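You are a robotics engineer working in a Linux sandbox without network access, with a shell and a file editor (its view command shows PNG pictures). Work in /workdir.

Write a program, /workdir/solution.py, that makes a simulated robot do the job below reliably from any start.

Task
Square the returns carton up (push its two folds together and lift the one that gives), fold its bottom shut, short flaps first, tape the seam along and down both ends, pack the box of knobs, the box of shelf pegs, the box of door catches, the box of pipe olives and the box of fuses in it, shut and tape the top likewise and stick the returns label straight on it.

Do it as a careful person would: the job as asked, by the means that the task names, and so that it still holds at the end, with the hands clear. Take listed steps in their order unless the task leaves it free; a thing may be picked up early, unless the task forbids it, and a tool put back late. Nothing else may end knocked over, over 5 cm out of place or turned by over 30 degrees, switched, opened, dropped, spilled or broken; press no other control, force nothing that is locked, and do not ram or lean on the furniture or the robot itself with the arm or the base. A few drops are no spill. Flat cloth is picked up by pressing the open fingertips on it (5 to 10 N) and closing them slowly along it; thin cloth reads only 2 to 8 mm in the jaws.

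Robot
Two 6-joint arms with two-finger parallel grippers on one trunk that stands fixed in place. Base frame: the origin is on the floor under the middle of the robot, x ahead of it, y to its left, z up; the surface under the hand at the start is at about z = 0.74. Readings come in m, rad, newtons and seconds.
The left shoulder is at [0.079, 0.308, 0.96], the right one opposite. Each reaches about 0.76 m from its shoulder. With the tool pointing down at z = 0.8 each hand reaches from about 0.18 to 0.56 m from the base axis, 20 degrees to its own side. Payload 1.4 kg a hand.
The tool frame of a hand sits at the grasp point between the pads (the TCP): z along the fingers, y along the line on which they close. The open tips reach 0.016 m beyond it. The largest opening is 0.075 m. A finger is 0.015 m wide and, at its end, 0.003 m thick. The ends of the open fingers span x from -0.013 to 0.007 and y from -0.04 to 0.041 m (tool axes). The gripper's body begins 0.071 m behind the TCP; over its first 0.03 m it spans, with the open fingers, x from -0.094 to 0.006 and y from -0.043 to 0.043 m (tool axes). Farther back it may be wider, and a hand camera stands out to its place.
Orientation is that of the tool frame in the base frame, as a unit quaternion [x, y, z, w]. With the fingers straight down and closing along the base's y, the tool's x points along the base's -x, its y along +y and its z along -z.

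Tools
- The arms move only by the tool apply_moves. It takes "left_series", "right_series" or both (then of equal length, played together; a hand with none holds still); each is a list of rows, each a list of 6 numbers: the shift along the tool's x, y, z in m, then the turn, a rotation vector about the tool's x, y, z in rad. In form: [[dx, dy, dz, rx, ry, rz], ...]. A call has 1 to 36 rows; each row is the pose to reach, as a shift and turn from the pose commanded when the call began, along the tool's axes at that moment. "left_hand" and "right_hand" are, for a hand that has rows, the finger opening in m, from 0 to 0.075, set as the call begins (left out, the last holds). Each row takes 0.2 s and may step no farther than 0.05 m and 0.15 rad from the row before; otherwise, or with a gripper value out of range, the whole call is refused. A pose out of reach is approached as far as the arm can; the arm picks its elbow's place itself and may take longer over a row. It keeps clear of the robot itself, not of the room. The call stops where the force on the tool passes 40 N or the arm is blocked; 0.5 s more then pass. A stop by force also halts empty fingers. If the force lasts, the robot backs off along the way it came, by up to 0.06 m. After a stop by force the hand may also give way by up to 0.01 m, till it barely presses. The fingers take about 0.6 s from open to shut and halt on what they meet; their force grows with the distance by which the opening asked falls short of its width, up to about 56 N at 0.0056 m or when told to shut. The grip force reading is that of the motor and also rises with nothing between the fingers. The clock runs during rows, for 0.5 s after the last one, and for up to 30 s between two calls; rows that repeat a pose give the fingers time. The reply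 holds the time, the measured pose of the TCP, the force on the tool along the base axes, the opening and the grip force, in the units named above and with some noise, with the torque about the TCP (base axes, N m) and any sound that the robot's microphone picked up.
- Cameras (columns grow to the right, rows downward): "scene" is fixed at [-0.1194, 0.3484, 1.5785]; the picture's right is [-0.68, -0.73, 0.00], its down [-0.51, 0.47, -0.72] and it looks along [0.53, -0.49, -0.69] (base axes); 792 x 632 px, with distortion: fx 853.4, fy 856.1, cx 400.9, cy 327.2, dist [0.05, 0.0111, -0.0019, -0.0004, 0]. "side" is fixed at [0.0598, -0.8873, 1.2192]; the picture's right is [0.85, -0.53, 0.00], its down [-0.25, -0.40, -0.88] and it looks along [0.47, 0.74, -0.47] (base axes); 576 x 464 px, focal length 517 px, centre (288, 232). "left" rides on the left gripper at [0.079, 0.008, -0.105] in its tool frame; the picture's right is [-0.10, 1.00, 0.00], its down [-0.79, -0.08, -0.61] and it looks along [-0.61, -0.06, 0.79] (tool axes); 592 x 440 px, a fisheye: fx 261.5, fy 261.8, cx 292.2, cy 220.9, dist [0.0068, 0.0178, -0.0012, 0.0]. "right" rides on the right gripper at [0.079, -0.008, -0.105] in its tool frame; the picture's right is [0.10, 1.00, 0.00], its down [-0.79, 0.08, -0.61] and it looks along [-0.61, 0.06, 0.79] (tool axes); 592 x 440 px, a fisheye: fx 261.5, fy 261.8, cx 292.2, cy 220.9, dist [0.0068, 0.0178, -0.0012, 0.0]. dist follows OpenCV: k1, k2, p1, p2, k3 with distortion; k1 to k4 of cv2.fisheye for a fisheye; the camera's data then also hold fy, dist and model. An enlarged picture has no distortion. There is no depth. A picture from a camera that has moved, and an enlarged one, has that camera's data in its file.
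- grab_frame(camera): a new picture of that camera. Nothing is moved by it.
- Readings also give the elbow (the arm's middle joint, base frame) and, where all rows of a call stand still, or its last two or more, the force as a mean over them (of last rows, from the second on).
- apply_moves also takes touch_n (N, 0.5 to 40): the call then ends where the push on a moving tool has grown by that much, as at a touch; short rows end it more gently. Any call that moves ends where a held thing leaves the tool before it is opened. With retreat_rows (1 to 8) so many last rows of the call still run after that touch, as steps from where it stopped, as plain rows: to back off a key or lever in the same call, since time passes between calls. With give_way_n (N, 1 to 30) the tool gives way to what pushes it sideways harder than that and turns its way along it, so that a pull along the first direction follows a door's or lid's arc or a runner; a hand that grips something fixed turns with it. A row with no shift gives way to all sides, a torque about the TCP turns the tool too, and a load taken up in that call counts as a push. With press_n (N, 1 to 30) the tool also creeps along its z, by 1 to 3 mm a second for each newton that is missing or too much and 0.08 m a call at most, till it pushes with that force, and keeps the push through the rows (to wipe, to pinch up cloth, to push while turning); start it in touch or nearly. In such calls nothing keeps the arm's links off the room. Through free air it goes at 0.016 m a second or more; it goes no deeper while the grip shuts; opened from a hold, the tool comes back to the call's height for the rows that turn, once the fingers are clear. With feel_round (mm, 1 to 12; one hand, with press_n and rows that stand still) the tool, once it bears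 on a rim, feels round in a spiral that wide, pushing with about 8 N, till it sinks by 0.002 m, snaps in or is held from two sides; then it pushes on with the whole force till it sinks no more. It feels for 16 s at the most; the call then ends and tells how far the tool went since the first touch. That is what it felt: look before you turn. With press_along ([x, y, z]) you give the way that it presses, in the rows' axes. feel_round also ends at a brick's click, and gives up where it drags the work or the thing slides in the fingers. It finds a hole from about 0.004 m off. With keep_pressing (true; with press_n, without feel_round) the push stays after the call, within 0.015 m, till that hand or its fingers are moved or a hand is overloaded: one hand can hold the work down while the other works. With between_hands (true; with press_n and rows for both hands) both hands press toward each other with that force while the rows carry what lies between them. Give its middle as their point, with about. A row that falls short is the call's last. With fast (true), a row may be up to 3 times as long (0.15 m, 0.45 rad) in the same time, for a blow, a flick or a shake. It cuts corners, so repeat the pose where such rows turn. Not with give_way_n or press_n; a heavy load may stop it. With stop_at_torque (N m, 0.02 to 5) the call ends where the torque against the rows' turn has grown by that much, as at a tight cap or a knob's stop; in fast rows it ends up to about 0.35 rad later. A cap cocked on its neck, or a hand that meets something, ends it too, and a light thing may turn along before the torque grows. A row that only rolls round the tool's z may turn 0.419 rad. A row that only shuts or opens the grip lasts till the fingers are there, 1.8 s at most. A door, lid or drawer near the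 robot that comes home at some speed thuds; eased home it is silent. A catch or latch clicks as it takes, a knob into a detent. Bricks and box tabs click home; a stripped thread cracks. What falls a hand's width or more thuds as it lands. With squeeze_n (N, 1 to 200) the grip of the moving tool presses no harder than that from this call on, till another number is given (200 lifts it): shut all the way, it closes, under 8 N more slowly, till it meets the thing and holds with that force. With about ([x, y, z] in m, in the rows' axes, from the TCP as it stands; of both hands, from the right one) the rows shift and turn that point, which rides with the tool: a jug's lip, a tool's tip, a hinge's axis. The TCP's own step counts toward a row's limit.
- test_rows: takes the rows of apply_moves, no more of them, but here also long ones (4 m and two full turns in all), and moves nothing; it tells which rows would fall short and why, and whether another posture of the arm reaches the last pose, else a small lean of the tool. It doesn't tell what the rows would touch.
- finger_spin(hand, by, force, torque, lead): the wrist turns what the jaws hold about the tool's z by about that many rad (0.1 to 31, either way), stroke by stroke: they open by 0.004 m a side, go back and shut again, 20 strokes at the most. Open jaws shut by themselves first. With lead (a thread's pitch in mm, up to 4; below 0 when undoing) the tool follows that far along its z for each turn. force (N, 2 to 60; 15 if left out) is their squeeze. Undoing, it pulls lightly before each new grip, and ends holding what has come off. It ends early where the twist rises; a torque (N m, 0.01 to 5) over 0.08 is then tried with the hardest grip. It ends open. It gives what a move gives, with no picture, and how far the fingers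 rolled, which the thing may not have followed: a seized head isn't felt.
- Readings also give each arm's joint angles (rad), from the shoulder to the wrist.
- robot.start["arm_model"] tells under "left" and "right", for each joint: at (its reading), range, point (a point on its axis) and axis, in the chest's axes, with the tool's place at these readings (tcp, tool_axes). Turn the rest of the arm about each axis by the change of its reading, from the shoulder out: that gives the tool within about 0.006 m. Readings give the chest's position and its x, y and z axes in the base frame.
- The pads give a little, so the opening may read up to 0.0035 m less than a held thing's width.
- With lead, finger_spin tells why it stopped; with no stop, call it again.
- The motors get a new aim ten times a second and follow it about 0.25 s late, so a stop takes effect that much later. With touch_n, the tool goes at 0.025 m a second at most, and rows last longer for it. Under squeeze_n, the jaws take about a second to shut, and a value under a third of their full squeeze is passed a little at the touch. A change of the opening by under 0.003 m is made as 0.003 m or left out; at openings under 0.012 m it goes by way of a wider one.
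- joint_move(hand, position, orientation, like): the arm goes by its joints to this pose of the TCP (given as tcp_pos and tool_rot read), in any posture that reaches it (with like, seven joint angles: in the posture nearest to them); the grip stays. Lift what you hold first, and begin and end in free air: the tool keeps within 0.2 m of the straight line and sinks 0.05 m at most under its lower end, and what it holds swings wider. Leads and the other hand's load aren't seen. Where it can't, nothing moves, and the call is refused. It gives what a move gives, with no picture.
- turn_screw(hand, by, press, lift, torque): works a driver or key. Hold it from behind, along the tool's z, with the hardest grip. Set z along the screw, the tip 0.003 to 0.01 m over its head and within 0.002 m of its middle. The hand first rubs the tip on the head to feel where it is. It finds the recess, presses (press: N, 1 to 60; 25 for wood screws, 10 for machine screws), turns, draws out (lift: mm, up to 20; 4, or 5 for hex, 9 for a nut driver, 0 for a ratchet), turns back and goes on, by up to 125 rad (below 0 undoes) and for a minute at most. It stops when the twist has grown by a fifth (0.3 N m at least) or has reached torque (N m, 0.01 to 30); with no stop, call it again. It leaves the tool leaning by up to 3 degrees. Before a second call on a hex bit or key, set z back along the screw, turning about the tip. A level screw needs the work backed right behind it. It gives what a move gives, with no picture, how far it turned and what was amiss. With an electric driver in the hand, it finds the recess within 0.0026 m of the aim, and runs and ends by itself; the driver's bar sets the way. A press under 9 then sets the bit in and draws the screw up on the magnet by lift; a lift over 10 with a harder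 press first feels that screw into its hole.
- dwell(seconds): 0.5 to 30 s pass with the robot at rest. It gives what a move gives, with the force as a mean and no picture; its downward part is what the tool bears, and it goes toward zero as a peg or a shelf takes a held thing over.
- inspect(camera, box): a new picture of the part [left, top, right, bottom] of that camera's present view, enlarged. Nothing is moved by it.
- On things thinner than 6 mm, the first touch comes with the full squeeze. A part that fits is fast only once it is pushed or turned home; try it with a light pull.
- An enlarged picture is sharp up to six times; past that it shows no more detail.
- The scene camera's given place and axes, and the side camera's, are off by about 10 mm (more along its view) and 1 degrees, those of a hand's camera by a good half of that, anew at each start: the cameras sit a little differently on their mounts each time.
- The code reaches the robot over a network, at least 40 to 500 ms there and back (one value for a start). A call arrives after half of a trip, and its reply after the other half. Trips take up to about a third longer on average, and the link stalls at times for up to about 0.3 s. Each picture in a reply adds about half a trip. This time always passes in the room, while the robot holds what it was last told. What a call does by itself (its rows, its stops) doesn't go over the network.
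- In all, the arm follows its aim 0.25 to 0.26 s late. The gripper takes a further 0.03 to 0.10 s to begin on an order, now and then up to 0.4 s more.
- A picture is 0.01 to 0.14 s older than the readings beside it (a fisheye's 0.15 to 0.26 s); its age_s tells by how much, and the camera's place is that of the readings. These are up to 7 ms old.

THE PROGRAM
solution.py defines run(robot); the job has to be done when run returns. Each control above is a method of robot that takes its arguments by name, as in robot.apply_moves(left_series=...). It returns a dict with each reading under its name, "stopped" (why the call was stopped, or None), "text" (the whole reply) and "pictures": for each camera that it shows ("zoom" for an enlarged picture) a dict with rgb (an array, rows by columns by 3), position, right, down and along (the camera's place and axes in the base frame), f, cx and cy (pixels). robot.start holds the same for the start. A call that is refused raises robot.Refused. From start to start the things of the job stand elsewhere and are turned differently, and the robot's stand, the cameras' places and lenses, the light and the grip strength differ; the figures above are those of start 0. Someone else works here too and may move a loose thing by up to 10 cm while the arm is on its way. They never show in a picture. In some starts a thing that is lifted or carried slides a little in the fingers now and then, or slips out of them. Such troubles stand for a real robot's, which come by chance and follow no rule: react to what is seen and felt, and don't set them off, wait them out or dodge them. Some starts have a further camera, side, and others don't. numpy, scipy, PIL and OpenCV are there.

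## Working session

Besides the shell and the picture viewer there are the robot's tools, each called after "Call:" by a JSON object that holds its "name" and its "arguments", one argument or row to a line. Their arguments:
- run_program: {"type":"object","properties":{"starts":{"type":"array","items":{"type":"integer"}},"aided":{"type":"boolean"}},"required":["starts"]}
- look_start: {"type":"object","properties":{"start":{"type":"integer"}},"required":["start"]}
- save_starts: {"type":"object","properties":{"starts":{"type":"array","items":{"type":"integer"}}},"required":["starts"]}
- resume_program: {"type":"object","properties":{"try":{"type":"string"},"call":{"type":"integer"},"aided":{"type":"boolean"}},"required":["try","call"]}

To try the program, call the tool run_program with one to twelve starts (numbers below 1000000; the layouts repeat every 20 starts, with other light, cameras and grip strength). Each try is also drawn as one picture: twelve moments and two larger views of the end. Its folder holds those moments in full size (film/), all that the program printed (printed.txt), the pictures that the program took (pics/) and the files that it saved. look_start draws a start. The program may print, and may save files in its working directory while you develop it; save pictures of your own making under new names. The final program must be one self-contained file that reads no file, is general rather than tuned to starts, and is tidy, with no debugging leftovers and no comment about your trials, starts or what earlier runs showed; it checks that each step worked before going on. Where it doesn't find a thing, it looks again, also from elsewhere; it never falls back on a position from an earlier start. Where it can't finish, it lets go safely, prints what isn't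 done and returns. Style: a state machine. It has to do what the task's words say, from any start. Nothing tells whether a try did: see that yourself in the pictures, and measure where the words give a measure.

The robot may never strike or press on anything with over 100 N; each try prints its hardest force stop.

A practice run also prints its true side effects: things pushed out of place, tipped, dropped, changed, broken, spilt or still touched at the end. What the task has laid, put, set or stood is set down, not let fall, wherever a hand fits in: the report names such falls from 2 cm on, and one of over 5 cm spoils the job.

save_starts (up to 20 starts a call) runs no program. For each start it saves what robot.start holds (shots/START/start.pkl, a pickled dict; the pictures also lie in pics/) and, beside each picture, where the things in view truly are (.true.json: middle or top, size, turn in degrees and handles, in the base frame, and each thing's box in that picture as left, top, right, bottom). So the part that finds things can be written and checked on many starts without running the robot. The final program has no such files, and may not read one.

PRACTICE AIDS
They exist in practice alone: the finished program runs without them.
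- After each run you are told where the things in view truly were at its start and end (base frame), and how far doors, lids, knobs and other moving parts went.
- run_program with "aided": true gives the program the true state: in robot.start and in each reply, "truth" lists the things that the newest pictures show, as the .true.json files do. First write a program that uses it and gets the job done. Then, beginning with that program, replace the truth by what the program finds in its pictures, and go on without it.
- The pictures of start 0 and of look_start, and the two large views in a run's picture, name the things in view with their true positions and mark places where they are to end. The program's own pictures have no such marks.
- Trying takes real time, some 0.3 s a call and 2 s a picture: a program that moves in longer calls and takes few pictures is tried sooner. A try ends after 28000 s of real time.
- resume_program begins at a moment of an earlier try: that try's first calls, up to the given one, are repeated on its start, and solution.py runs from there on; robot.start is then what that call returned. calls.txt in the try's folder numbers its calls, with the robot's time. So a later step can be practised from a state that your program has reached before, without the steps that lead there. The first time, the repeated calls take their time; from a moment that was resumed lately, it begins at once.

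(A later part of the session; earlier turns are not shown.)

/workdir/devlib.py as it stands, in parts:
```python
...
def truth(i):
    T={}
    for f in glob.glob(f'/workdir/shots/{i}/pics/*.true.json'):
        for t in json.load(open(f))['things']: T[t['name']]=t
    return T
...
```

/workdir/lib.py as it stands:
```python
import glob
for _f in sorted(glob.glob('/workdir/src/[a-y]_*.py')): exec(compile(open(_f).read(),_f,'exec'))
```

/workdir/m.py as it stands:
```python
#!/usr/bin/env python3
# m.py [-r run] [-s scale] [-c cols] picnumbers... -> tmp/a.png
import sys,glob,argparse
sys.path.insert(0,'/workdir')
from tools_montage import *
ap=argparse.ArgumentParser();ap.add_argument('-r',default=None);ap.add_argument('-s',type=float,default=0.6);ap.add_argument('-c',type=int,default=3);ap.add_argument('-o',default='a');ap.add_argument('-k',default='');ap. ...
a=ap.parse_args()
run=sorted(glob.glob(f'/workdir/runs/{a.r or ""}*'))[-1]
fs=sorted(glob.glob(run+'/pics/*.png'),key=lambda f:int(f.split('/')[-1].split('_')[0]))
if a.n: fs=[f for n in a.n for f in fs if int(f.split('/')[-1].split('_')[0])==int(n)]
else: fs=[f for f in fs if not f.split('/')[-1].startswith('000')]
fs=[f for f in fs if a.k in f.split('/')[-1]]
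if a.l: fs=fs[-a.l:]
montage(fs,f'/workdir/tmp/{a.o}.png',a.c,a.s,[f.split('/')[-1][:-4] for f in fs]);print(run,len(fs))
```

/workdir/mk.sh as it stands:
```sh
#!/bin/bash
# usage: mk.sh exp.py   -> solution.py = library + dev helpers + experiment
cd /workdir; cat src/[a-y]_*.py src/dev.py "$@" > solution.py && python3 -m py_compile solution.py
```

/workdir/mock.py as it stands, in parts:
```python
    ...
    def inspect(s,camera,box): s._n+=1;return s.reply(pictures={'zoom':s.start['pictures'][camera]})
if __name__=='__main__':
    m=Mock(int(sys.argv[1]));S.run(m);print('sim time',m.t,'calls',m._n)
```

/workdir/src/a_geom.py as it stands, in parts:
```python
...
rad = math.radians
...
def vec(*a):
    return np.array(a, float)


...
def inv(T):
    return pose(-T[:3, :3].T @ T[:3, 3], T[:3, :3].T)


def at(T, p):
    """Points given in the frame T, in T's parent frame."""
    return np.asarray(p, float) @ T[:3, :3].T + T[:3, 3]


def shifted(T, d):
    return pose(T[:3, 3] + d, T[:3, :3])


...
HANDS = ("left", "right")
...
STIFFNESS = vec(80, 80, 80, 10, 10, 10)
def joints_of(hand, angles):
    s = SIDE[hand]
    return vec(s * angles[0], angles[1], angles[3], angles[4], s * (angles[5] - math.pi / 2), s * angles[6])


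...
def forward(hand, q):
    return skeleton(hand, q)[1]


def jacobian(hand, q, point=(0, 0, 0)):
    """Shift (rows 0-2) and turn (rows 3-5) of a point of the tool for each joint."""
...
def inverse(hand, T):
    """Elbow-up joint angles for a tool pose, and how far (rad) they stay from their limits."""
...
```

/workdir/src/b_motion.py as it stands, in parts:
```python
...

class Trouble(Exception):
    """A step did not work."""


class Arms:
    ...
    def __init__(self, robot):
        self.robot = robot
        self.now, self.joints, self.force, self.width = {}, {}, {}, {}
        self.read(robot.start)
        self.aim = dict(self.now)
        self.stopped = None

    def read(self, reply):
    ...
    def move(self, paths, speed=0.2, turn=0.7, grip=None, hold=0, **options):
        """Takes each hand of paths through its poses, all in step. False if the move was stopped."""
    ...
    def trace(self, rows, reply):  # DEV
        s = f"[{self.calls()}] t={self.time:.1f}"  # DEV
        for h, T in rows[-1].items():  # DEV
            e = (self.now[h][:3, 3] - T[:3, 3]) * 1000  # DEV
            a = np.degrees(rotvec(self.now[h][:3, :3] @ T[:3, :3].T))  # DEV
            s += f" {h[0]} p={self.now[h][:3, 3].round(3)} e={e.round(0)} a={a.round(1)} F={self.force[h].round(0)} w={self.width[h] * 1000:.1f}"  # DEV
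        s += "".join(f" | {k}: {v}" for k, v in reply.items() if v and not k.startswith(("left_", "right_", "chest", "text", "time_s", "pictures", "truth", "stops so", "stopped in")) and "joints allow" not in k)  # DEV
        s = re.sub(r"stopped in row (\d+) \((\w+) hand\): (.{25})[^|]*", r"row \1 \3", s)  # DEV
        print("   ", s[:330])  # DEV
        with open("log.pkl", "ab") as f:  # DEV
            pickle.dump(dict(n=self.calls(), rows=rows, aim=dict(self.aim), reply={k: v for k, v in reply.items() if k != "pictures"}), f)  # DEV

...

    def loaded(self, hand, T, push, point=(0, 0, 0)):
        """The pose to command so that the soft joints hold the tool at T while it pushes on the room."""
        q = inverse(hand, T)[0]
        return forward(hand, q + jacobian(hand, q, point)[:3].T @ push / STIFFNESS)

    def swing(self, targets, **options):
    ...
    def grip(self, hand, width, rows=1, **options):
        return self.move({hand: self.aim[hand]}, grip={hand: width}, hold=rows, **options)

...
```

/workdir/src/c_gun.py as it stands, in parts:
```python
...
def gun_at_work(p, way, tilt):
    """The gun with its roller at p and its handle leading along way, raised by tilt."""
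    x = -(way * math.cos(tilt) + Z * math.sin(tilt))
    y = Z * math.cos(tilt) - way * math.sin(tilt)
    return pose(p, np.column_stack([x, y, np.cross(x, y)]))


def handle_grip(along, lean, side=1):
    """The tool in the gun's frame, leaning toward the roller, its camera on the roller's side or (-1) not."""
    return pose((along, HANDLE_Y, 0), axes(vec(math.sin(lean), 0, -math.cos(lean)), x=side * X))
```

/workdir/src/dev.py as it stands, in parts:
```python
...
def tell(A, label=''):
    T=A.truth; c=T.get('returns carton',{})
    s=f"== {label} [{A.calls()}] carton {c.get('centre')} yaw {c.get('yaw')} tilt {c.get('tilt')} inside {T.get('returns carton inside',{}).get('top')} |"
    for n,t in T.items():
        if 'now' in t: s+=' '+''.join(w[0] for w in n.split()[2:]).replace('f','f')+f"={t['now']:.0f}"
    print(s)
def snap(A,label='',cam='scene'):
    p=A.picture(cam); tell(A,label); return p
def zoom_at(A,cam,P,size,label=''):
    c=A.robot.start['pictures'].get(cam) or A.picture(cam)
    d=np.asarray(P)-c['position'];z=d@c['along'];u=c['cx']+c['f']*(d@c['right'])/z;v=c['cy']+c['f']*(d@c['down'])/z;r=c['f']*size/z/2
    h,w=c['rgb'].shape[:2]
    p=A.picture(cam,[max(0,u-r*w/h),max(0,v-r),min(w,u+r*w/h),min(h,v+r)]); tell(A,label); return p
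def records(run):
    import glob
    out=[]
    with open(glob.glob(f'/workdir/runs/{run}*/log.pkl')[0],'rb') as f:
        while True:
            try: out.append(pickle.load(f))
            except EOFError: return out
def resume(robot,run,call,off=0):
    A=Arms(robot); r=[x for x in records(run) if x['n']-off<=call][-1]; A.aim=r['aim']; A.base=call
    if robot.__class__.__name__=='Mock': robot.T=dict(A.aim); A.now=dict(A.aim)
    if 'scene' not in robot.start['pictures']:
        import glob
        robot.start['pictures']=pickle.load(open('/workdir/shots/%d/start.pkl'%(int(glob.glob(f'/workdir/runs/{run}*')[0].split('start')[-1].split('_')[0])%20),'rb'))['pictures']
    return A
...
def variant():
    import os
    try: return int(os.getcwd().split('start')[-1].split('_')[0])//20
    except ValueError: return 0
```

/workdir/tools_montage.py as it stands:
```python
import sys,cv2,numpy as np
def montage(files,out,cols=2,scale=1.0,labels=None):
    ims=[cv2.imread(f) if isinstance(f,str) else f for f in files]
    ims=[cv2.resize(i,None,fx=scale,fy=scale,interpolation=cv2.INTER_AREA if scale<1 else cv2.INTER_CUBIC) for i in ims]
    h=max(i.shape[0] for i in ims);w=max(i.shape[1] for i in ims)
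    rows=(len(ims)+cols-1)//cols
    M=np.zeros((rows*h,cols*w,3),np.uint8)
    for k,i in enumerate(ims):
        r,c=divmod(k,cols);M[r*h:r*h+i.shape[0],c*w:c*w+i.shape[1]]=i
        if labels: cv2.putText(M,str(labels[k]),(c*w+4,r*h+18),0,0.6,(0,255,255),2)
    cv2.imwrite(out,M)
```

Call:
{"name": "run_program", "arguments": {
  "starts": [5,25],
  "aided": true
}}

```text
start 5: the program ran to its end; ended at 40 s after 23 calls; force stops 0; side effects: rt carton left is still touched; rt gun is still touched; picture: runs/012_start5/film.png
truly, at the start (base frame, m): returns carton middle [0.425, -0.195, 0.742], turned -90.0 degrees; box of knobs middle [0.269, 0.078, 0.758], turned -95.0 degrees; returns carton inside top [0.38, -0.195, 0.828], turned -90.0 degrees; box of shelf pegs middle [0.381, 0.075, 0.755], turned -163.0 degrees; box of door catches middle [0.388, 0.18, 0.757], turned 10.0 degrees; box of pipe olives middle [0.635, -0.014, 0.756], turned 130.0 degrees; box of fuses middle [0.55, -0.007, 0.754], turned 2.0 degrees; returns label middle [0.53, 0.105, 0.815], turned -90.0 degrees; returns carton left bottom flap middle [0.335, -0.16, 0.749], turned to 0.0 degrees (shut 90.0, open 0.0); returns carton front bottom flap middle [0.331, -0.195, 0.742], turned to 0.0 degrees (shut 90.0, open 0.0); returns carton left wall middle [0.425, -0.16, 0.749], turned to 2.0 degrees (shut 90.0, open 0.0); returns carton back bottom flap middle [0.331, -0.365, 0.752], turned to 0.0 degrees (shut 90.0, open 0.0); returns carton right bottom flap middle [0.335, -0.4, 0.745], turned to -0.0 degrees (shut 90.0, open 0.0); returns carton back wall middle [0.425, -0.365, 0.752], turned to 178.0 degrees (shut 90.0, open 0.0); returns carton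 left top flap middle [0.515, -0.16, 0.749], turned to 0.0 degrees (shut 90.0, open 0.0); returns carton front top flap middle [0.519, -0.195, 0.742], turned to 0.0 degrees (shut 90.0, open 0.0)
truly, at the end (base frame, m): returns carton middle [0.425, -0.196, 0.742], turned -90.0 degrees; box of knobs middle [0.269, 0.078, 0.758], turned -95.0 degrees; returns carton inside top [0.381, -0.196, 0.828], turned -90.0 degrees; box of shelf pegs middle [0.381, 0.075, 0.755], turned -163.0 degrees; box of door catches middle [0.388, 0.18, 0.757], turned 10.0 degrees; box of pipe olives middle [0.635, -0.014, 0.756], turned 130.0 degrees; box of fuses middle [0.55, -0.007, 0.754], turned 2.0 degrees; returns label middle [0.53, 0.105, 0.815], turned -90.0 degrees; returns carton left wall middle [0.425, -0.161, 0.748], turned to 2.0 degrees (shut 90.0, open 0.0); red tape gun middle [0.427, -0.289, 0.907], turned -62.0 degrees; returns carton left bottom flap middle [0.335, -0.16, 0.748], turned to 0.0 degrees (shut 90.0, open 0.0); returns carton left top flap middle [0.515, -0.161, 0.748], turned to 0.0 degrees (shut 90.0, open 0.0); returns carton front bottom flap middle [0.331, -0.196, 0.742], turned to 0.0 degrees (shut 90.0, open 0.0); returns carton front top flap middle [0.519, -0.196, 0.742], turned to 0.0 degrees (shut 90.0, open 0.0); returns carton back wall middle [0.425, -0.366, 0.752], turned to 178.0 degrees (shut 90.0, open 0.0); returns carton back bottom flap middle [0.331, -0.365, 0.752], turned to 0.0 degrees (shut 90.0, open 0.0)
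truly, parts that move: returns carton left bottom flap turns from 90 (shut) to 0 (open) degrees: 0 at the start, 0 to 0 on the way, 0 at the end; returns carton front bottom flap turns from 90 (shut) to 0 (open) degrees: 0 at the start, 0 to 0 on the way, 0 at the end; returns carton left wall turns from 90 (shut) to 0 (open) degrees: 2 at the start, 2 to 2 on the way, 2 at the end; returns carton back bottom flap turns from 90 (shut) to 0 (open) degrees: 0 at the start, 0 to 0 on the way, 0 at the end; returns carton right bottom flap turns from 90 (shut) to 0 (open) degrees: -0 at the start, -0 to -0 on the way, -0 at the end; returns carton back wall turns from 90 (shut) to 0 (open) degrees: 178 at the start, 178 to 178 on the way, 178 at the end; returns carton left top flap turns from 90 (shut) to 0 (open) degrees: 0 at the start, 0 to 0 on the way, 0 at the end; returns carton front top flap turns from 90 (shut) to 0 (open) degrees: 0 at the start, 0 to 0 on the way, 0 at the end
me': 'red tape gun', 'centre': [0.46, -0.394, 0.962], 'size': [0.307, 0.125, 0.058], 'yaw': -77.0, 'tilt': 81, 'foot_top_z': [0.794, 1.13], 'handles': [[0.441, -0.339, 1.037]]}
== upright [12] carton [0.425, -0.196, 0.742] yaw -90.0 tilt 0 inside [0.38, -0.196, 0.828] | lw=2 lbf=0 ltf=0 fbf=0 ftf=0 bw=178
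{'name': 'red tape gun', 'centre': [0.46, -0.394, 0.962], 'size': [0.307, 0.125, 0.058], 'yaw': -77.0, 'tilt': 81, 'foot_top_z': [0.794, 1.13], 'handles': [[0.441, -0.339, 1.037]]}
    [13] t=25.6 r p=[ 0.44  -0.358  0.968] e=[-15.   4. -24.] a=[ 3.1  6.  -0.8] F=[-0. -0. -2.] w=21.8
    [14] t=27.3 r p=[ 0.448 -0.36   0.965] e=[-7.  2. -8.] a=[ 1.8  2.6 -0.4] F=[-0. -0.  0.] w=21.8
    [15] t=29.1 r p=[ 0.456 -0.363  0.96 ] e=[ 1. -1.  8.] a=[ 0.2 -0.8 -0. ] F=[-0. -0.  2.] w=21.8
    [16] t=30.9 r p=[ 0.464 -0.365  0.954] e=[ 9. -3. 22.] a=[-1.4 -4.1 -0.1] F=[-1. -0.  3.] w=21.8
== down [17] carton [0.425, -0.196, 0.742] yaw -90.0 tilt 0 inside [0.38, -0.196, 0.828] | lw=2 lbf=0 ltf=0 fbf=0 ftf=0 bw=178 btf=0
{'name': 'red tape gun', 'centre': [0.495, -0.403, 0.908], 'size': [0.307, 0.125, 0.058], 'yaw': -60.0, 'tilt': 89, 'foot_top_z': [0.748, 1.069], 'handles': [[0.459, -0.342, 0.972]]}
    [18] t=33.2 r p=[ 0.452 -0.343  0.952] e=[12. -7. 20.] a=[-2.8 -4.5  0.1] F=[ 2. -1.  2.] w=21.8
    [19] t=35.1 r p=[ 0.438 -0.316  0.952] e=[13. -6. 20.] a=[-2.6 -4.5 -0.2] F=[ 2. -1.  1.] w=21.8
    [20] t=37.3 r p=[ 0.416 -0.28   0.952] e=[11. -5. 20.] a=[-1.8 -4.6 -0.3] F=[ 2. -1.  1.] w=21.8
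    [21] t=39.4 r p=[ 0.396 -0.243  0.951] e=[11. -3. 19.] a=[-1.1 -4.2 -0.3] F=[ 2. -1.  1.] w=21.8
== pulled [22] carton [0.425, -0.196, 0.742] yaw -90.0 tilt 0 inside [0.381, -0.196, 0.828] | lw=2 lbf=0 ltf=0 fbf=0 ftf=0 bw=178 bbf=0
{'name': 'red tape gun', 'centre': [0.427, -0.289, 0.907], 'size': [0.307, 0.125, 0.058], 'yaw': -62.0, 'tilt': 88, 'foot_top_z': [0.748, 1.066], 'handles': [[0.391, -0.225, 0.968]]}
== pulled [23] carton [0.425, -0.196, 0.742] yaw -90.0 tilt 0 inside [0.381, -0.196, 0.828] | lw=2 lbf=0 ltf=0 fbf=0 ftf=0 bw=178 bbf=0
dict_keys(['returns carton', 'box of knobs', 'returns carton inside', 'box of shelf pegs', 'box of door catches', 'box of pipe olives', 'box of fuses', 'returns label', 'returns carton left wall', 'red tape gun', 'returns carton left bottom flap', 'returns carton left top flap', 'returns carton front bottom flap', 'returns carton front top flap', 'returns carton back wall', 'returns carton back bottom flap']) 1798455021.08822

start 25: the program ran to its end; ended at 44 s after 23 calls; force stops 0; side effects: rt carton left is still touched; rt gun is still touched; picture: runs/012_start25/film.png
truly, at the start (base frame, m): returns carton middle [0.425, -0.195, 0.742], turned -90.0 degrees; box of knobs middle [0.269, 0.078, 0.758], turned -95.0 degrees; returns carton inside top [0.38, -0.195, 0.828], turned -90.0 degrees; box of shelf pegs middle [0.381, 0.075, 0.755], turned -163.0 degrees; box of door catches middle [0.388, 0.18, 0.757], turned 10.0 degrees; box of pipe olives middle [0.635, -0.014, 0.756], turned 130.0 degrees; box of fuses middle [0.55, -0.007, 0.754], turned 2.0 degrees; returns label middle [0.53, 0.105, 0.815], turned -90.0 degrees; returns carton left bottom flap middle [0.335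, -0.16, 0.749], turned to 0.0 degrees (shut 90.0, open 0.0); returns carton front bottom flap middle [0.331, -0.195, 0.742], turned to 0.0 degrees (shut 90.0, open 0.0); returns carton left wall middle [0.425, -0.16, 0.749], turned to 2.0 degrees (shut 90.0, open 0.0); returns carton back bottom flap middle [0.331, -0.365, 0.752], turned to 0.0 degrees (shut 90.0, open 0.0); returns carton back wall middle [0.425, -0.365, 0.752], turned to 178.0 degrees (shut 90.0, open 0.0); returns carton left top flap middle [0.515, -0.16, 0.749], turned to 0.0 degrees (shut 90.0, open 0.0); returns carton right bottom flap middle [0.335, -0.4, 0.745], turned to -0.0 degrees (shut 90.0, open 0.0); returns carton front top flap middle [0.519, -0.195, 0.742], turned to 0.0 degrees (shut 90.0, open 0.0)
truly, at the end (base frame, m): returns carton middle [0.425, -0.196, 0.742], turned -90.0 degrees; box of knobs middle [0.269, 0.078, 0.758], turned -95.0 degrees; returns carton inside top [0.381, -0.196, 0.828], turned -90.0 degrees; box of shelf pegs middle [0.381, 0.075, 0.755], turned -163.0 degrees; box of door catches middle [0.388, 0.18, 0.757], turned 10.0 degrees; box of pipe olives middle [0.635, -0.014, 0.756], turned 130.0 degrees; box of fuses middle [0.55, -0.007, 0.754], turned 2.0 degrees; returns label middle [0.53, 0.105, 0.815], turned -90.0 degrees; returns carton left wall middle [0.425, -0.161, 0.748], turned to 2.0 degrees (shut 90.0, open 0.0); red tape gun middle [0.428, -0.291, 0.907], turned -63.0 degrees; returns carton left bottom flap middle [0.335, -0.16, 0.748], turned to 0.0 degrees (shut 90.0, open 0.0); returns carton left top flap middle [0.515, -0.161, 0.748], turned to 0.0 degrees (shut 90.0, open 0.0); returns carton front bottom flap middle [0.331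, -0.196, 0.742], turned to 0.0 degrees (shut 90.0, open 0.0); returns carton front top flap middle [0.519, -0.196, 0.742], turned to 0.0 degrees (shut 90.0, open 0.0); returns carton back wall middle [0.425, -0.366, 0.752], turned to 178.0 degrees (shut 90.0, open 0.0); returns carton back bottom flap middle [0.331, -0.365, 0.752], turned to 0.0 degrees (shut 90.0, open 0.0)
truly, parts that move: returns carton left bottom flap turns from 90 (shut) to 0 (open) degrees: 0 at the start, 0 to 0 on the way, 0 at the end; returns carton front bottom flap turns from 90 (shut) to 0 (open) degrees: 0 at the start, 0 to 0 on the way, 0 at the end; returns carton left wall turns from 90 (shut) to 0 (open) degrees: 2 at the start, 2 to 2 on the way, 2 at the end; returns carton back bottom flap turns from 90 (shut) to 0 (open) degrees: 0 at the start, 0 to 0 on the way, 0 at the end; returns carton back wall turns from 90 (shut) to 0 (open) degrees: 178 at the start, 178 to 178 on the way, 178 at the end; returns carton left top flap turns from 90 (shut) to 0 (open) degrees: 0 at the start, 0 to 0 on the way, 0 at the end; returns carton right bottom flap turns from 90 (shut) to 0 (open) degrees: -0 at the start, -0 to -0 on the way, -0 at the end; returns carton front top flap turns from 90 (shut) to 0 (open) degrees: 0 at the start, 0 to 0 on the way, 0 at the end
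 'red tape gun', 'centre': [0.459, -0.396, 0.963], 'size': [0.307, 0.125, 0.058], 'yaw': -78.0, 'tilt': 80, 'foot_top_z': [0.795, 1.131], 'handles': [[0.441, -0.34, 1.038]]}
== upright [12] carton [0.425, -0.196, 0.742] yaw -90.0 tilt 0 inside [0.38, -0.196, 0.828] | lw=2 lbf=0 ltf=0 fbf=0 ftf=0 bw=178
{'name': 'red tape gun', 'centre': [0.459, -0.396, 0.963], 'size': [0.307, 0.125, 0.058], 'yaw': -78.0, 'tilt': 80, 'foot_top_z': [0.795, 1.131], 'handles': [[0.441, -0.34, 1.038]]}
    [13] t=27.7 r p=[ 0.44  -0.359  0.967] e=[-15.   3. -25.] a=[ 3.   6.5 -0.8] F=[-0. -0. -2.] w=21.7
    [14] t=29.6 r p=[ 0.449 -0.361  0.964] e=[-6.  1. -8.] a=[ 1.7  2.8 -0.6] F=[-1. -0. -0.] w=21.7
    [15] t=31.5 r p=[ 0.457 -0.364  0.959] e=[ 2. -2.  7.] a=[ 0.1 -0.6 -0.3] F=[-0. -0.  2.] w=21.7
    [16] t=33.4 r p=[ 0.464 -0.365  0.954] e=[ 9. -3. 21.] a=[-1.6 -4.   0. ] F=[-0. -0.  3.] w=21.7
== down [17] carton [0.425, -0.196, 0.742] yaw -90.0 tilt 0 inside [0.381, -0.196, 0.828] | lw=2 lbf=0 ltf=0 fbf=0 ftf=0 bw=178 btf=0
{'name': 'red tape gun', 'centre': [0.494, -0.404, 0.908], 'size': [0.307, 0.125, 0.058], 'yaw': -62.0, 'tilt': 88, 'foot_top_z': [0.748, 1.069], 'handles': [[0.46, -0.342, 0.972]]}
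    [18] t=36.0 r p=[ 0.452 -0.344  0.952] e=[12. -8. 19.] a=[-2.8 -4.3 -0.2] F=[ 2. -1.  1.] w=21.7
    [19] t=38.1 r p=[ 0.437 -0.316  0.951] e=[12. -6. 19.] a=[-2.7 -4.3 -0.2] F=[ 2. -1.  2.] w=21.7
    [20] t=40.4 r p=[ 0.418 -0.28   0.951] e=[13. -4. 19.] a=[-1.9 -4.4 -0.4] F=[ 2. -1.  1.] w=21.7
    [21] t=42.7 r p=[ 0.397 -0.245  0.951] e=[12. -5. 19.] a=[-1.5 -4.  -0.6] F=[ 2. -1.  1.] w=21.7
== pulled [22] carton [0.425, -0.196, 0.742] yaw -90.0 tilt 0 inside [0.381, -0.196, 0.828] | lw=2 lbf=0 ltf=0 fbf=0 ftf=0 bw=178 bbf=0
{'name': 'red tape gun', 'centre': [0.428, -0.291, 0.907], 'size': [0.307, 0.125, 0.058], 'yaw': -64.0, 'tilt': 87, 'foot_top_z': [0.748, 1.066], 'handles': [[0.394, -0.226, 0.967]]}
== pulled [23] carton [0.425, -0.196, 0.742] yaw -90.0 tilt 0 inside [0.381, -0.196, 0.828] | lw=2 lbf=0 ltf=0 fbf=0 ftf=0 bw=178 bbf=0
dict_keys(['returns carton', 'box of knobs', 'returns carton inside', 'box of shelf pegs', 'box of door catches', 'box of pipe olives', 'box of fuses', 'returns label', 'returns carton left wall', 'red tape gun', 'returns carton left bottom flap', 'returns carton left top flap', 'returns carton front bottom flap', 'returns carton front top flap', 'returns carton back wall', 'returns carton back bottom flap']) 1798455038.2373483
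```

```bash
cd /workdir; head -1 runs/012_start5/printed.txt runs/012_start25/printed.txt; sed -n 2,22p runs/012_start5/printed.txt | grep -v == | cut -c1-230; ./m.py -r 012_start5 -s 0.66 -c 4
```

```text
==> runs/012_start5/printed.txt <==
/workdir/runs/012_start5 0 1798454895.3762848

==> runs/012_start25/printed.txt <==
/workdir/runs/012_start25 1 1798454896.835657
(array([-1.05295427,  0.88015615,  1.63947618,  0.45783051, -0.49949922,  1.90369911]), 0.15530088909672046)
    [1] t=4.3 r p=[ 0.435 -0.551  0.879] e=[0. 2. 4.] a=[-0.6  0.2  0.6] F=[0. 1. 0.] w=74.9 l p=[ 0.451 -0.002  0.884] e=[1. 2. 6.] a=[ 0.3 -0.4 -0. ] F=[ 1. -1.  0.] w=0.0
    [2] t=5.6 r p=[ 0.389 -0.643  0.854] e=[-1.  1.  5.] a=[-0.8  0.5  0.8] F=[-2.  2.  0.] w=74.9 l p=[ 0.417 -0.09   0.866] e=[3. 3. 3.] a=[ 0.5 -0.3 -0.1] F=[-2.  0.  1.] w=0.0
    [4] t=7.7 r p=[ 0.392 -0.648  0.779] e=[ 2. -5. 10.] a=[-1.3 -0.2  0.4] F=[-1. -0.  3.] w=74.9 l p=[ 0.418 -0.094  0.78 ] e=[ 4. -1.  7.] a=[-0.  -0.7 -0.1] F=[-1.  1.  1.] w=0.0
    [5] t=11.2 l p=[ 0.411 -0.088  0.766] e=[ 37. -41.  62.] a=[-10.   -7.9  -0.2] F=[-1.  3. 13.] w=0.0 r p=[ 0.393 -0.653  0.779] e=[  3. -10.  10.] a=[-2.3 -0.7 -0.3] F=[-0. -0.  2.] w=21.8
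    [7] t=14.1 r p=[ 0.378 -0.639  0.859] e=[-12.   5. -30.] a=[ 1.8  5.  -0.9] F=[-0.  0. -5.] w=21.8
{'name': 'red tape gun', 'centre': [0.433, -0.593, 0.846], 'size': [0.307, 0.125, 0.058], 'yaw': 14.0, 'tilt': 7, 'foot_top_z': [0.8, 0.892], 'handles': [[0.347, -0.633, 0.852]]}
    [9] t=19.2 r p=[ 0.437 -0.435  0.966] e=[ -9.  -1. -21.] a=[ 1.3  4.4 -1.1] F=[ 3. -2. -3.] w=21.8
    [10] t=22.4 r p=[ 0.442 -0.359  1.017] e=[-13.   3. -35.] a=[ 3.6  7.8 -0.9] F=[ 2. -1. -4.] w=21.8
{'name': 'red tape gun', 'centre': [0.46, -0.394, 0.962], 'size': [0.307, 0.125, 0.058], 'yaw': -77.0, 'tilt': 81, 'foot_top_z': [0.794, 1.13], 'handles': [[0.441, -0.339, 1.037]]}
{'name': 'red tape gun', 'centre': [0.46, -0.394, 0.962], 'size': [0.307, 0.125, 0.058], 'yaw': -77.0, 'tilt': 81, 'foot_top_z': [0.794, 1.13], 'handles': [[0.441, -0.339, 1.037]]}
    [13] t=25.6 r p=[ 0.44  -0.358  0.968] e=[-15.   4. -24.] a=[ 3.1  6.  -0.8] F=[-0. -0. -2.] w=21.8
    [14] t=27.3 r p=[ 0.448 -0.36   0.965] e=[-7.  2. -8.] a=[ 1.8  2.6 -0.4] F=[-0. -0.  0.] w=21.8
    [15] t=29.1 r p=[ 0.456 -0.363  0.96 ] e=[ 1. -1.  8.] a=[ 0.2 -0.8 -0. ] F=[-0. -0.  2.] w=21.8
    [16] t=30.9 r p=[ 0.464 -0.365  0.954] e=[ 9. -3. 22.] a=[-1.4 -4.1 -0.1] F=[-1. -0.  3.] w=21.8
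/workdir/runs/012_start5 8
```

View /workdir/tmp/a.png

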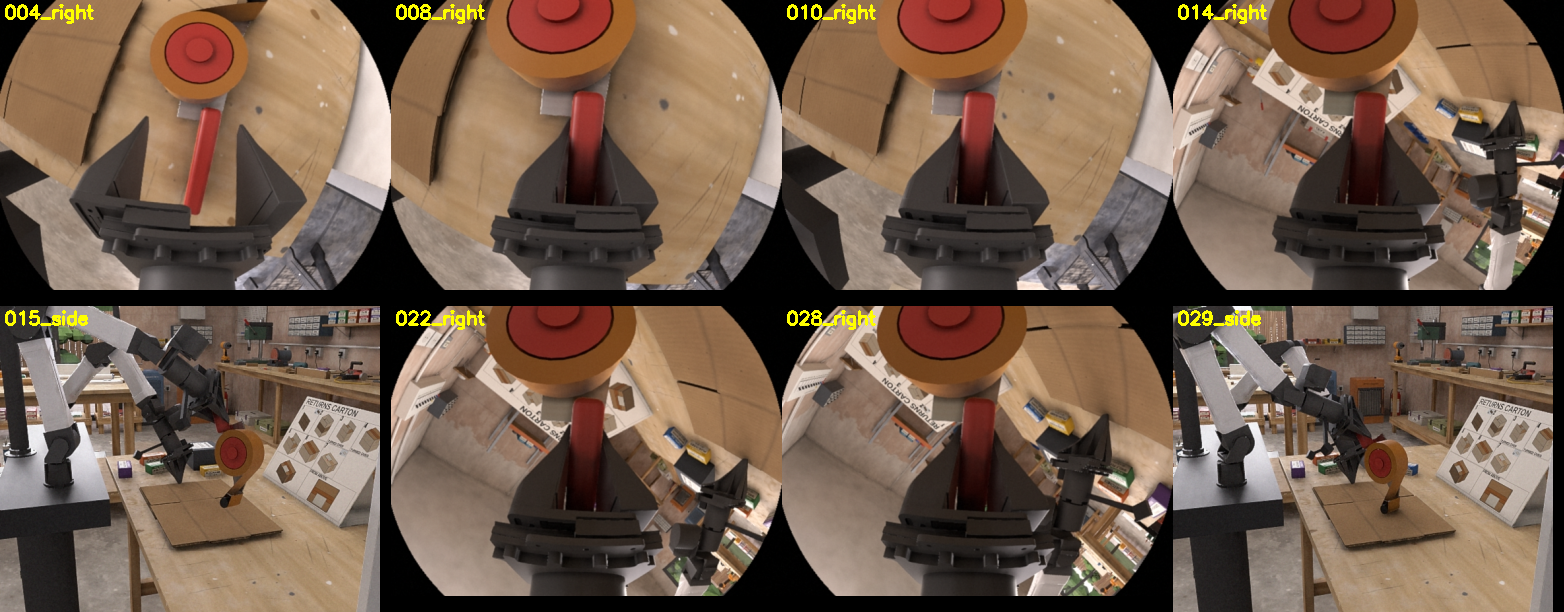

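```bash
cd /workdir; ls runs/012_start5 runs/012_start5/film; python3 -c "
import cv2,glob
a=cv2.imread('runs/012_start5/pics/029_side.png')[200:400,180:440]
f=cv2.imread('runs/012_start5/film.png');print(f.shape)
h=f.shape[0];b=f[int(h*0.55):]
a=cv2.resize(a,None,fx=b.shape[0]/200,fy=b.shape[0]/200,interpolation=cv2.INTER_CUBIC)
import numpy as np
o=np.hstack([a[:b.shape[0]],b]);s=1600/o.shape[1];cv2.imwrite('tmp/a.png',cv2.resize(o,None,fx=s,fy=s,interpolation=cv2.INTER_AREA))"
```

```text
runs/012_start5:
calls.txt
film
film.png
log.pkl
pics
printed.txt
solution.py

runs/012_start5/film:
00_0s.png
01_6s.png
02_6s.png
03_11s.png
04_19s.png
05_19s.png
06_26s.png
07_26s.png
08_31s.png
09_37s.png
10_37s.png
11_40s.png
(1000, 1280, 3)
```

View /workdir/tmp/a.png

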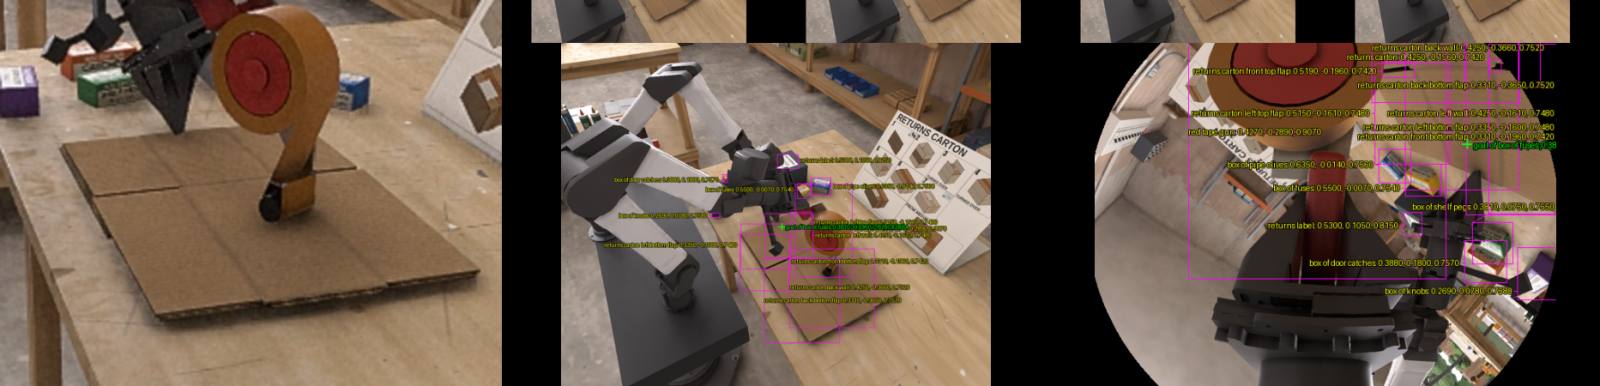

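```bash
cd /workdir; python3 - <<'E'
import re
s=open('src/b_motion.py').read()
s=s.replace('''        print("   ", s[:330])  # DEV''','''        note("   ", s[:330])  # DEV''')
s=s.replace('''class Trouble(Exception):''','''def note(*a):  # DEV
    with open("trace.txt", "a") as f:  # DEV
        print(*a, file=f)  # DEV


class Trouble(Exception):''')
s=s.replace('''        self.aim = dict(self.now)
''','''        self.aim = dict(self.now)
        self.load = {hand: (0.0, vec(0, 0, 0)) for hand in HANDS}
''')
s=s.replace('''    def loaded(self, hand, T, push, point=(0, 0, 0)):
        """The pose to command so that the soft joints hold the tool at T while it pushes on the room."""
        q = inverse(hand, T)[0]
        return forward(hand, q + jacobian(hand, q, point)[:3].T @ push / STIFFNESS)
''','''    def loaded(self, hand, T, push=(0, 0, 0), point=(0, 0, 0)):
        """The pose to command so that the soft joints hold the tool at T while it pushes on the room."""
        q = inverse(hand, T)[0]
        weight, middle = self.load[hand]
        torques = jacobian(hand, q, point)[:3].T @ push + jacobian(hand, q, middle)[2] * weight
        return forward(hand, q + torques / STIFFNESS)
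''')
open('src/b_motion.py','w').write(s)
s=open('src/dev.py').read()
s=s.replace("    print(s)\n","    note(s)\n").replace("glob.glob(f'/workdir/runs/{run}*/log.pkl')[0]","sorted(glob.glob(f'/workdir/runs/{run}*/log.pkl'),key=len)[0]")
open('src/dev.py','w').write(s)
s=open('mock.py').read()
s=s.replace("if __name__=='__main__':\n","if __name__=='__main__':\n    import os;os.makedirs('/workdir/tmp/mock',exist_ok=True);os.chdir('/workdir/tmp/mock');os.system('rm -f trace.txt log.pkl')\n")
open('mock.py','w').write(s)
E
rm -f log.pkl; cat > tr.sh <<'E'
#!/bin/bash
# tr.sh [run] [tail lines] : dev trace of a run
d=$(ls -dt /workdir/runs/${1}* | head -1); tail -n ${2:-40} $d/trace.txt | cut -c1-${3:-210}
E
chmod +x tr.sh
cat > tmp/w.py <<'E'
import sys; sys.path.insert(0,'/workdir')
from lib import *
exec(open('/workdir/src/dev.py').read())
g=handle_grip(-0.205,rad(30))
rows=[];b=[]
for r in records('012_start5'):
    if r['n'] in(7,9,10):
        q=joints_of('right',r['reply']['right_joint angles']);qa=inverse('right',r['aim']['right'])[0]
        print((qa-q)*STIFFNESS); rows.append(q);b.append((qa-q)*STIFFNESS)
def f(x): return np.concatenate([(jacobian('right',q,at(inv(g),(x[1],x[2],0)))[2]*x[0]-t)/np.sqrt(STIFFNESS) for q,t in zip(rows,b)])
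print(optimize.least_squares(f,[4,-0.1,0.05]).x)
E
python3 tmp/w.py
cat > exp/e9.py <<'E'
def run(robot):
    A=resume(robot,'012_start5',21)
    g=handle_grip(-0.205,rad(30)); A.load['right']=(3.8,at(inv(g),(-0.125,0.045,0))); RP=inv(g)[:3,3]
    d=vec(-math.cos(rad(60)),math.sin(rad(60)),0);p=vec(0.50,-0.44,0.763)
    def H(s,h,t,F=0): return A.loaded('right',gun_at_work(p+d*s+Z*h,d,rad(t))@g,-F*Z,RP)
    def show(l):
        note('roller',at(A.now['right'],RP).round(3)); zoom_at(A,'side',[0.47,-0.38,0.78],0.2,l); note(A.truth.get('red tape gun'))
    for t,F in((55,14),(100,10),(25,10)):
        A.move({'right':shifted(A.aim['right'],0.05*Z)},speed=0.1) if t==55 else 0
        A.move({'right':H(0,0.03,t)},hold=2)
        A.move({'right':H(0,0,t,F)},speed=0.05,hold=5)
        for s in(0.03,0.08): A.move({'right':H(s,0,t,F)},speed=0.04,hold=2)
        show(f'{t} {F}')
        A.move({'right':H(0.08,0.03,t)},speed=0.05,hold=2)
        show('lifted')
E
./mk.sh exp/e9.py && python3 mock.py 5
```

```text
[-0.07634182 -3.02569323 -1.77031578 -0.06587054 -0.59702892 -0.07300889]
[ 0.30574444 -2.39736955 -0.59625669 -0.38278088 -0.23821663  0.00603395]
[ 0.35020066 -2.55311417 -0.94621281 -0.8981239   0.04847026 -0.33029599]
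[ 4.66371948 -0.16343449  0.04081723]
sim time 44.99999999999999 calls 22
```

```bash
cd /workdir; sed -i 's/(3.8,at(inv(g),(-0.125/(4.0,at(inv(g),(-0.14/' exp/e9.py; ./mk.sh exp/e9.py
```

```text
(no output)
```

Call:
{"name": "resume_program", "arguments": {
  "try": "012_start5",
  "call": 21,
  "aided": true
}}

```text
start 5: the program ran to its end; ended at 92 s after 22 calls; force stops 0; side effects: rt gun is still touched; picture: runs/013_start5/film.png
truly, at the start (base frame, m): returns carton middle [0.425, -0.195, 0.742], turned -90.0 degrees; box of knobs middle [0.269, 0.078, 0.758], turned -95.0 degrees; returns carton inside top [0.38, -0.195, 0.828], turned -90.0 degrees; box of shelf pegs middle [0.381, 0.075, 0.755], turned -163.0 degrees; box of door catches middle [0.388, 0.18, 0.757], turned 10.0 degrees; box of pipe olives middle [0.635, -0.014, 0.756], turned 130.0 degrees; box of fuses middle [0.55, -0.007, 0.754], turned 2.0 degrees; returns label middle [0.53, 0.105, 0.815], turned -90.0 degrees; returns carton left bottom flap middle [0.335, -0.16, 0.749], turned to 0.0 degrees (shut 90.0, open 0.0); returns carton front bottom flap middle [0.331, -0.195, 0.742], turned to 0.0 degrees (shut 90.0, open 0.0); returns carton left wall middle [0.425, -0.16, 0.749], turned to 2.0 degrees (shut 90.0, open 0.0); returns carton back bottom flap middle [0.331, -0.365, 0.752], turned to 0.0 degrees (shut 90.0, open 0.0); returns carton right bottom flap middle [0.335, -0.4, 0.745], turned to -0.0 degrees (shut 90.0, open 0.0); returns carton back wall middle [0.425, -0.365, 0.752], turned to 178.0 degrees (shut 90.0, open 0.0); returns carton left top flap middle [0.515, -0.16, 0.749], turned to 0.0 degrees (shut 90.0, open 0.0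); returns carton front top flap middle [0.519, -0.195, 0.742], turned to 0.0 degrees (shut 90.0, open 0.0)
truly, at the end (base frame, m): returns carton middle [0.427, -0.196, 0.742], turned -91.0 degrees; box of knobs middle [0.269, 0.078, 0.758], turned -95.0 degrees; returns carton inside top [0.382, -0.196, 0.829], turned -91.0 degrees; box of shelf pegs middle [0.381, 0.075, 0.755], turned -163.0 degrees; box of door catches middle [0.388, 0.18, 0.757], turned 10.0 degrees; box of pipe olives middle [0.635, -0.014, 0.756], turned 130.0 degrees; box of fuses middle [0.55, -0.007, 0.754], turned 2.0 degrees; returns label middle [0.53, 0.105, 0.815], turned -90.0 degrees; returns carton left wall middle [0.427, -0.161, 0.749], turned to 2.0 degrees (shut 90.0, open 0.0); red tape gun middle [0.406, -0.271, 0.884], turned -62.0 degrees; returns carton left bottom flap middle [0.337, -0.16, 0.749], turned to 0.0 degrees (shut 90.0, open 0.0); returns carton left top flap middle [0.517, -0.162, 0.749], turned to 0.0 degrees (shut 90.0, open 0.0); returns carton front bottom flap middle [0.333, -0.196, 0.742], turned to -0.0 degrees (shut 90.0, open 0.0); returns carton front top flap middle [0.52, -0.197, 0.742], turned to 0.0 degrees (shut 90.0, open 0.0); returns carton back bottom flap middle [0.331, -0.365, 0.752], turned to 0.0 degrees (shut 90.0, open 0.0); returns carton back wall middle [0.425, -0.366, 0.752], turned to 178.0 degrees (shut 90.0, open 0.0)
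truly, parts that move: returns carton left bottom flap turns from 90 (shut) to 0 (open) degrees: 0 at the start, 0 to 0 on the way, 0 at the end; returns carton front bottom flap turns from 90 (shut) to 0 (open) degrees: 0 at the start, 0 to 0 on the way, -0 at the end; returns carton left wall turns from 90 (shut) to 0 (open) degrees: 2 at the start, 2 to 2 on the way, 2 at the end; returns carton back bottom flap turns from 90 (shut) to 0 (open) degrees: 0 at the start, 0 to 0 on the way, 0 at the end; returns carton right bottom flap turns from 90 (shut) to 0 (open) degrees: -0 at the start, -0 to -0 on the way, -0 at the end; returns carton back wall turns from 90 (shut) to 0 (open) degrees: 178 at the start, 178 to 178 on the way, 178 at the end; returns carton left top flap turns from 90 (shut) to 0 (open) degrees: 0 at the start, 0 to 0 on the way, 0 at the end; returns carton front top flap turns from 90 (shut) to 0 (open) degrees: 0 at the start, 0 to 0 on the way, 0 at the end
```

```bash
cd /workdir; ./tr.sh 013 60 | grep -v ==; ./m.py -r 013 -s 0.8 -c 3 -k zoom
```

```text
    [22] t=40.8 r p=[ 0.374 -0.244  0.959] e=[-11.  -3. -23.] a=[-1.   4.3  0.1] F=[ 0. -0. -4.] w=21.8
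    [23] t=42.7 r p=[ 0.45  -0.361  0.977] e=[-20.   5. -42.] a=[ 3.6  8.9 -0.6] F=[-1.  1. -4.] w=21.8
    [24] t=48.8 r p=[ 0.457 -0.362  0.959] e=[ 72. -24. 100.] a=[-11.3 -24.4   1.9] F=[-2.  0. 12.] w=21.8 | stopped: row 24 the arm was blocked; the 
    [25] t=54.1 r p=[ 0.44  -0.345  0.954] e=[ 70. -28.  94.] a=[-12.1 -23.5   1.7] F=[-0. -2. 10.] w=21.8 | stopped: row 20 the arm was blocked; the 
    [26] t=59.4 r p=[ 0.414 -0.305  0.953] e=[ 66. -21.  89.] a=[ -9.5 -22.2   0.5] F=[ 1. -3. 10.] w=21.8 | stopped: row 20 the arm was blocked; the 
roller [ 0.456 -0.394  0.77 ]
{'name': 'red tape gun', 'centre': [0.44, -0.348, 0.907], 'size': [0.307, 0.125, 0.058], 'yaw': -69.0, 'tilt': 84, 'foot_top_z': [0.745, 1.068], 'handles': [[0.411, -0.282, 0.969]]}
    [28] t=62.2 r p=[ 0.412 -0.293  0.97 ] e=[-18.   1. -48.] a=[ 2.3  9.5 -0.6] F=[-0. -0. -6.] w=21.8
roller [ 0.451 -0.369  0.78 ]
{'name': 'red tape gun', 'centre': [0.436, -0.334, 0.918], 'size': [0.307, 0.125, 0.058], 'yaw': -68.0, 'tilt': 85, 'foot_top_z': [0.754, 1.082], 'handles': [[0.408, -0.274, 0.986]]}
    [30] t=64.9 r p=[ 0.531 -0.494  0.981] e=[ -9.   3. -31.] a=[ 0.7  5.4 -1.7] F=[-2.  2. -5.] w=21.8
    [31] t=68.4 r p=[ 0.532 -0.498  0.95 ] e=[-2. 16. 17.] a=[ 5.9 -0.3  0.2] F=[ 1. -2.  8.] w=21.8
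    [32] t=70.4 r p=[ 0.523 -0.48   0.953] e=[ 5.  7. 19.] a=[ 4.6 -2.7  0.7] F=[ 1. -3.  8.] w=21.8
    [33] t=72.9 r p=[ 0.499 -0.437  0.956] e=[ 7.  6. 20.] a=[ 4.2 -3.9  1.3] F=[ 1. -2.  8.] w=21.8
roller [ 0.472 -0.381  0.758]
{'name': 'red tape gun', 'centre': [0.508, -0.437, 0.894], 'size': [0.307, 0.125, 0.058], 'yaw': 122.0, 'tilt': 90, 'foot_top_z': [0.732, 1.056], 'handles': [[0.508, -0.436, 0.989]]}
    [35] t=76.0 r p=[ 0.491 -0.43   0.97 ] e=[-10.  -1. -40.] a=[ 1.8  6.4 -1.2] F=[-0. -0. -5.] w=21.8
roller [ 0.45  -0.366  0.776]
{'name': 'red tape gun', 'centre': [0.495, -0.43, 0.904], 'size': [0.307, 0.125, 0.058], 'yaw': 133.0, 'tilt': 87, 'foot_top_z': [0.738, 1.069], 'handles': [[0.503, -0.433, 0.999]]}
    [37] t=79.5 r p=[ 0.413 -0.287  0.907] e=[-11.   5. -37.] a=[2.9 8.5 0.9] F=[ 0.  0. -2.] w=21.8
    [38] t=83.8 r p=[ 0.41  -0.287  0.882] e=[24.  1. 60.] a=[ -3.9 -13.5  -0.1] F=[-1.  0.  7.] w=21.8
    [39] t=85.8 r p=[ 0.396 -0.264  0.88 ] e=[19. -0. 48.] a=[ -3.8 -10.5  -0.5] F=[ 1. -2.  6.] w=21.8
    [40] t=88.3 r p=[ 0.37  -0.221  0.878] e=[ 7. -3. 30.] a=[-3.6 -5.5 -1.6] F=[ 1. -2.  4.] w=21.8
roller [ 0.451 -0.368  0.756]
{'name': 'red tape gun', 'centre': [0.409, -0.277, 0.864], 'size': [0.307, 0.125, 0.058], 'yaw': -64.0, 'tilt': 85, 'foot_top_z': [0.746, 0.983], 'handles': [[0.366, -0.195, 0.884]]}
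    [42] t=91.5 r p=[ 0.368 -0.22   0.904] e=[-13.   1. -27.] a=[0.4 6.6 1. ] F=[-0. -1. -5.] w=21.8
roller [ 0.45  -0.365  0.781]
{'name': 'red tape gun', 'centre': [0.406, -0.271, 0.884], 'size': [0.307, 0.125, 0.058], 'yaw': -62.0, 'tilt': 84, 'foot_top_z': [0.761, 1.007], 'handles': [[0.361, -0.19, 0.907]]}
/workdir/runs/013_start5 6
```

View /workdir/tmp/a.png

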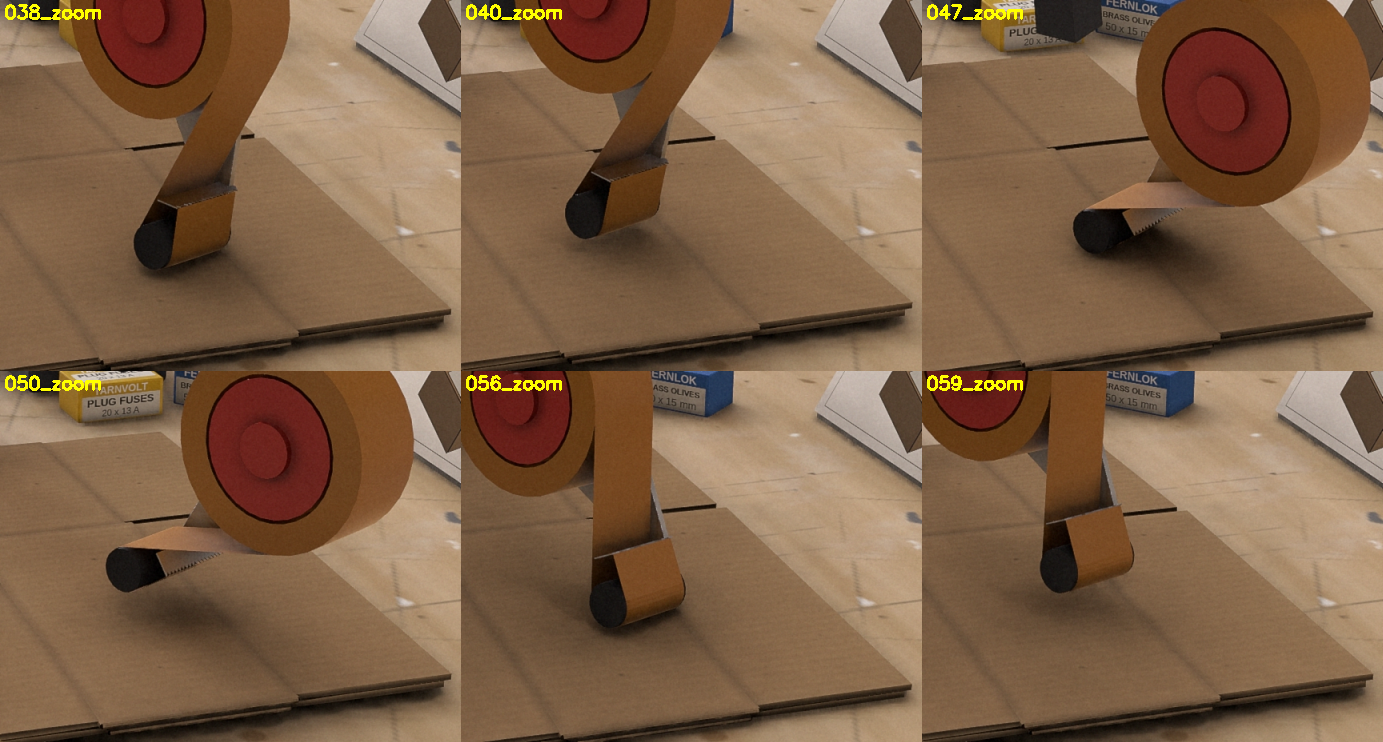

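```bash
cd /workdir
cat exp/e6.py; tail -12 runs/010*/printed.txt | cut -c1-260; tail -8 runs/010*/calls.txt | cut -c1-100; cp runs/010*/pics/052_side.png tmp/a.png
```

```text
def run(robot):
    A=resume(robot,'009',31)
    snap(A,'now','side')
    A.move({'right':shifted(A.now['right'],vec(-0.015,-0.06,0.05))},speed=0.03); snap(A,'a','side')
    A.move({'right':shifted(A.aim['right'],vec(-0.02,-0.10,-0.03))},speed=0.03); snap(A,'b','side')
    A.move({'right':shifted(A.aim['right'],vec(0,-0.08,-0.03))},speed=0.03); snap(A,'c','side')
== now [32] carton [0.403, -0.133, 0.742] yaw -100.0 tilt 0 inside [0.359, -0.125, 0.829] | lbf=0 rw=130 lw=130 rtf=-0 bbf=0 bw=50 btf=-0 rbf=-0 ftf=0
    [33] t=66.8 r p=[ 0.416 -0.215  0.941] e=[-2.  1. -8.] a=[-0.5  1.2 -0.1] F=[ 0.  2. -1.] w=0.0
== a [34] carton [0.387, -0.169, 0.742] yaw -103.0 tilt 0 inside None | bw=98 btf=-0 bbf=0 rw=82 rtf=-0 lbf=0 lw=82 ltf=1 rbf=-0 ftf=0
    [35] t=71.6 r p=[ 0.4   -0.315  0.922] e=[2. 2. 3.] a=[-0.4 -0.7 -0.3] F=[-0.  1.  1.] w=0.0
== b [36] carton [0.386, -0.169, 0.742] yaw -103.0 tilt 0 inside None | bw=113 btf=-0 rtf=-0 rw=67 bbf=0 rbf=-0 lbf=0 lw=67 ftf=0
    [37] t=75.7 r p=[ 0.395 -0.394  0.889] e=[-3.  3.  0.] a=[-0.2  0.6 -0.2] F=[-2.  3. -0.] w=0.0
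== c [38] carton [0.386, -0.169, 0.742] yaw -103.0 tilt 0 inside None | rtf=-0 btf=-0 rw=48 bw=132 rbf=-0 bbf=0 lbf=0 lw=48
31 62.4 s apply_moves
32 62.7 s grab_frame
33 66.8 s apply_moves
34 67.2 s grab_frame
35 71.6 s apply_moves
36 71.9 s grab_frame
37 75.7 s apply_moves
38 76.0 s grab_frame
```

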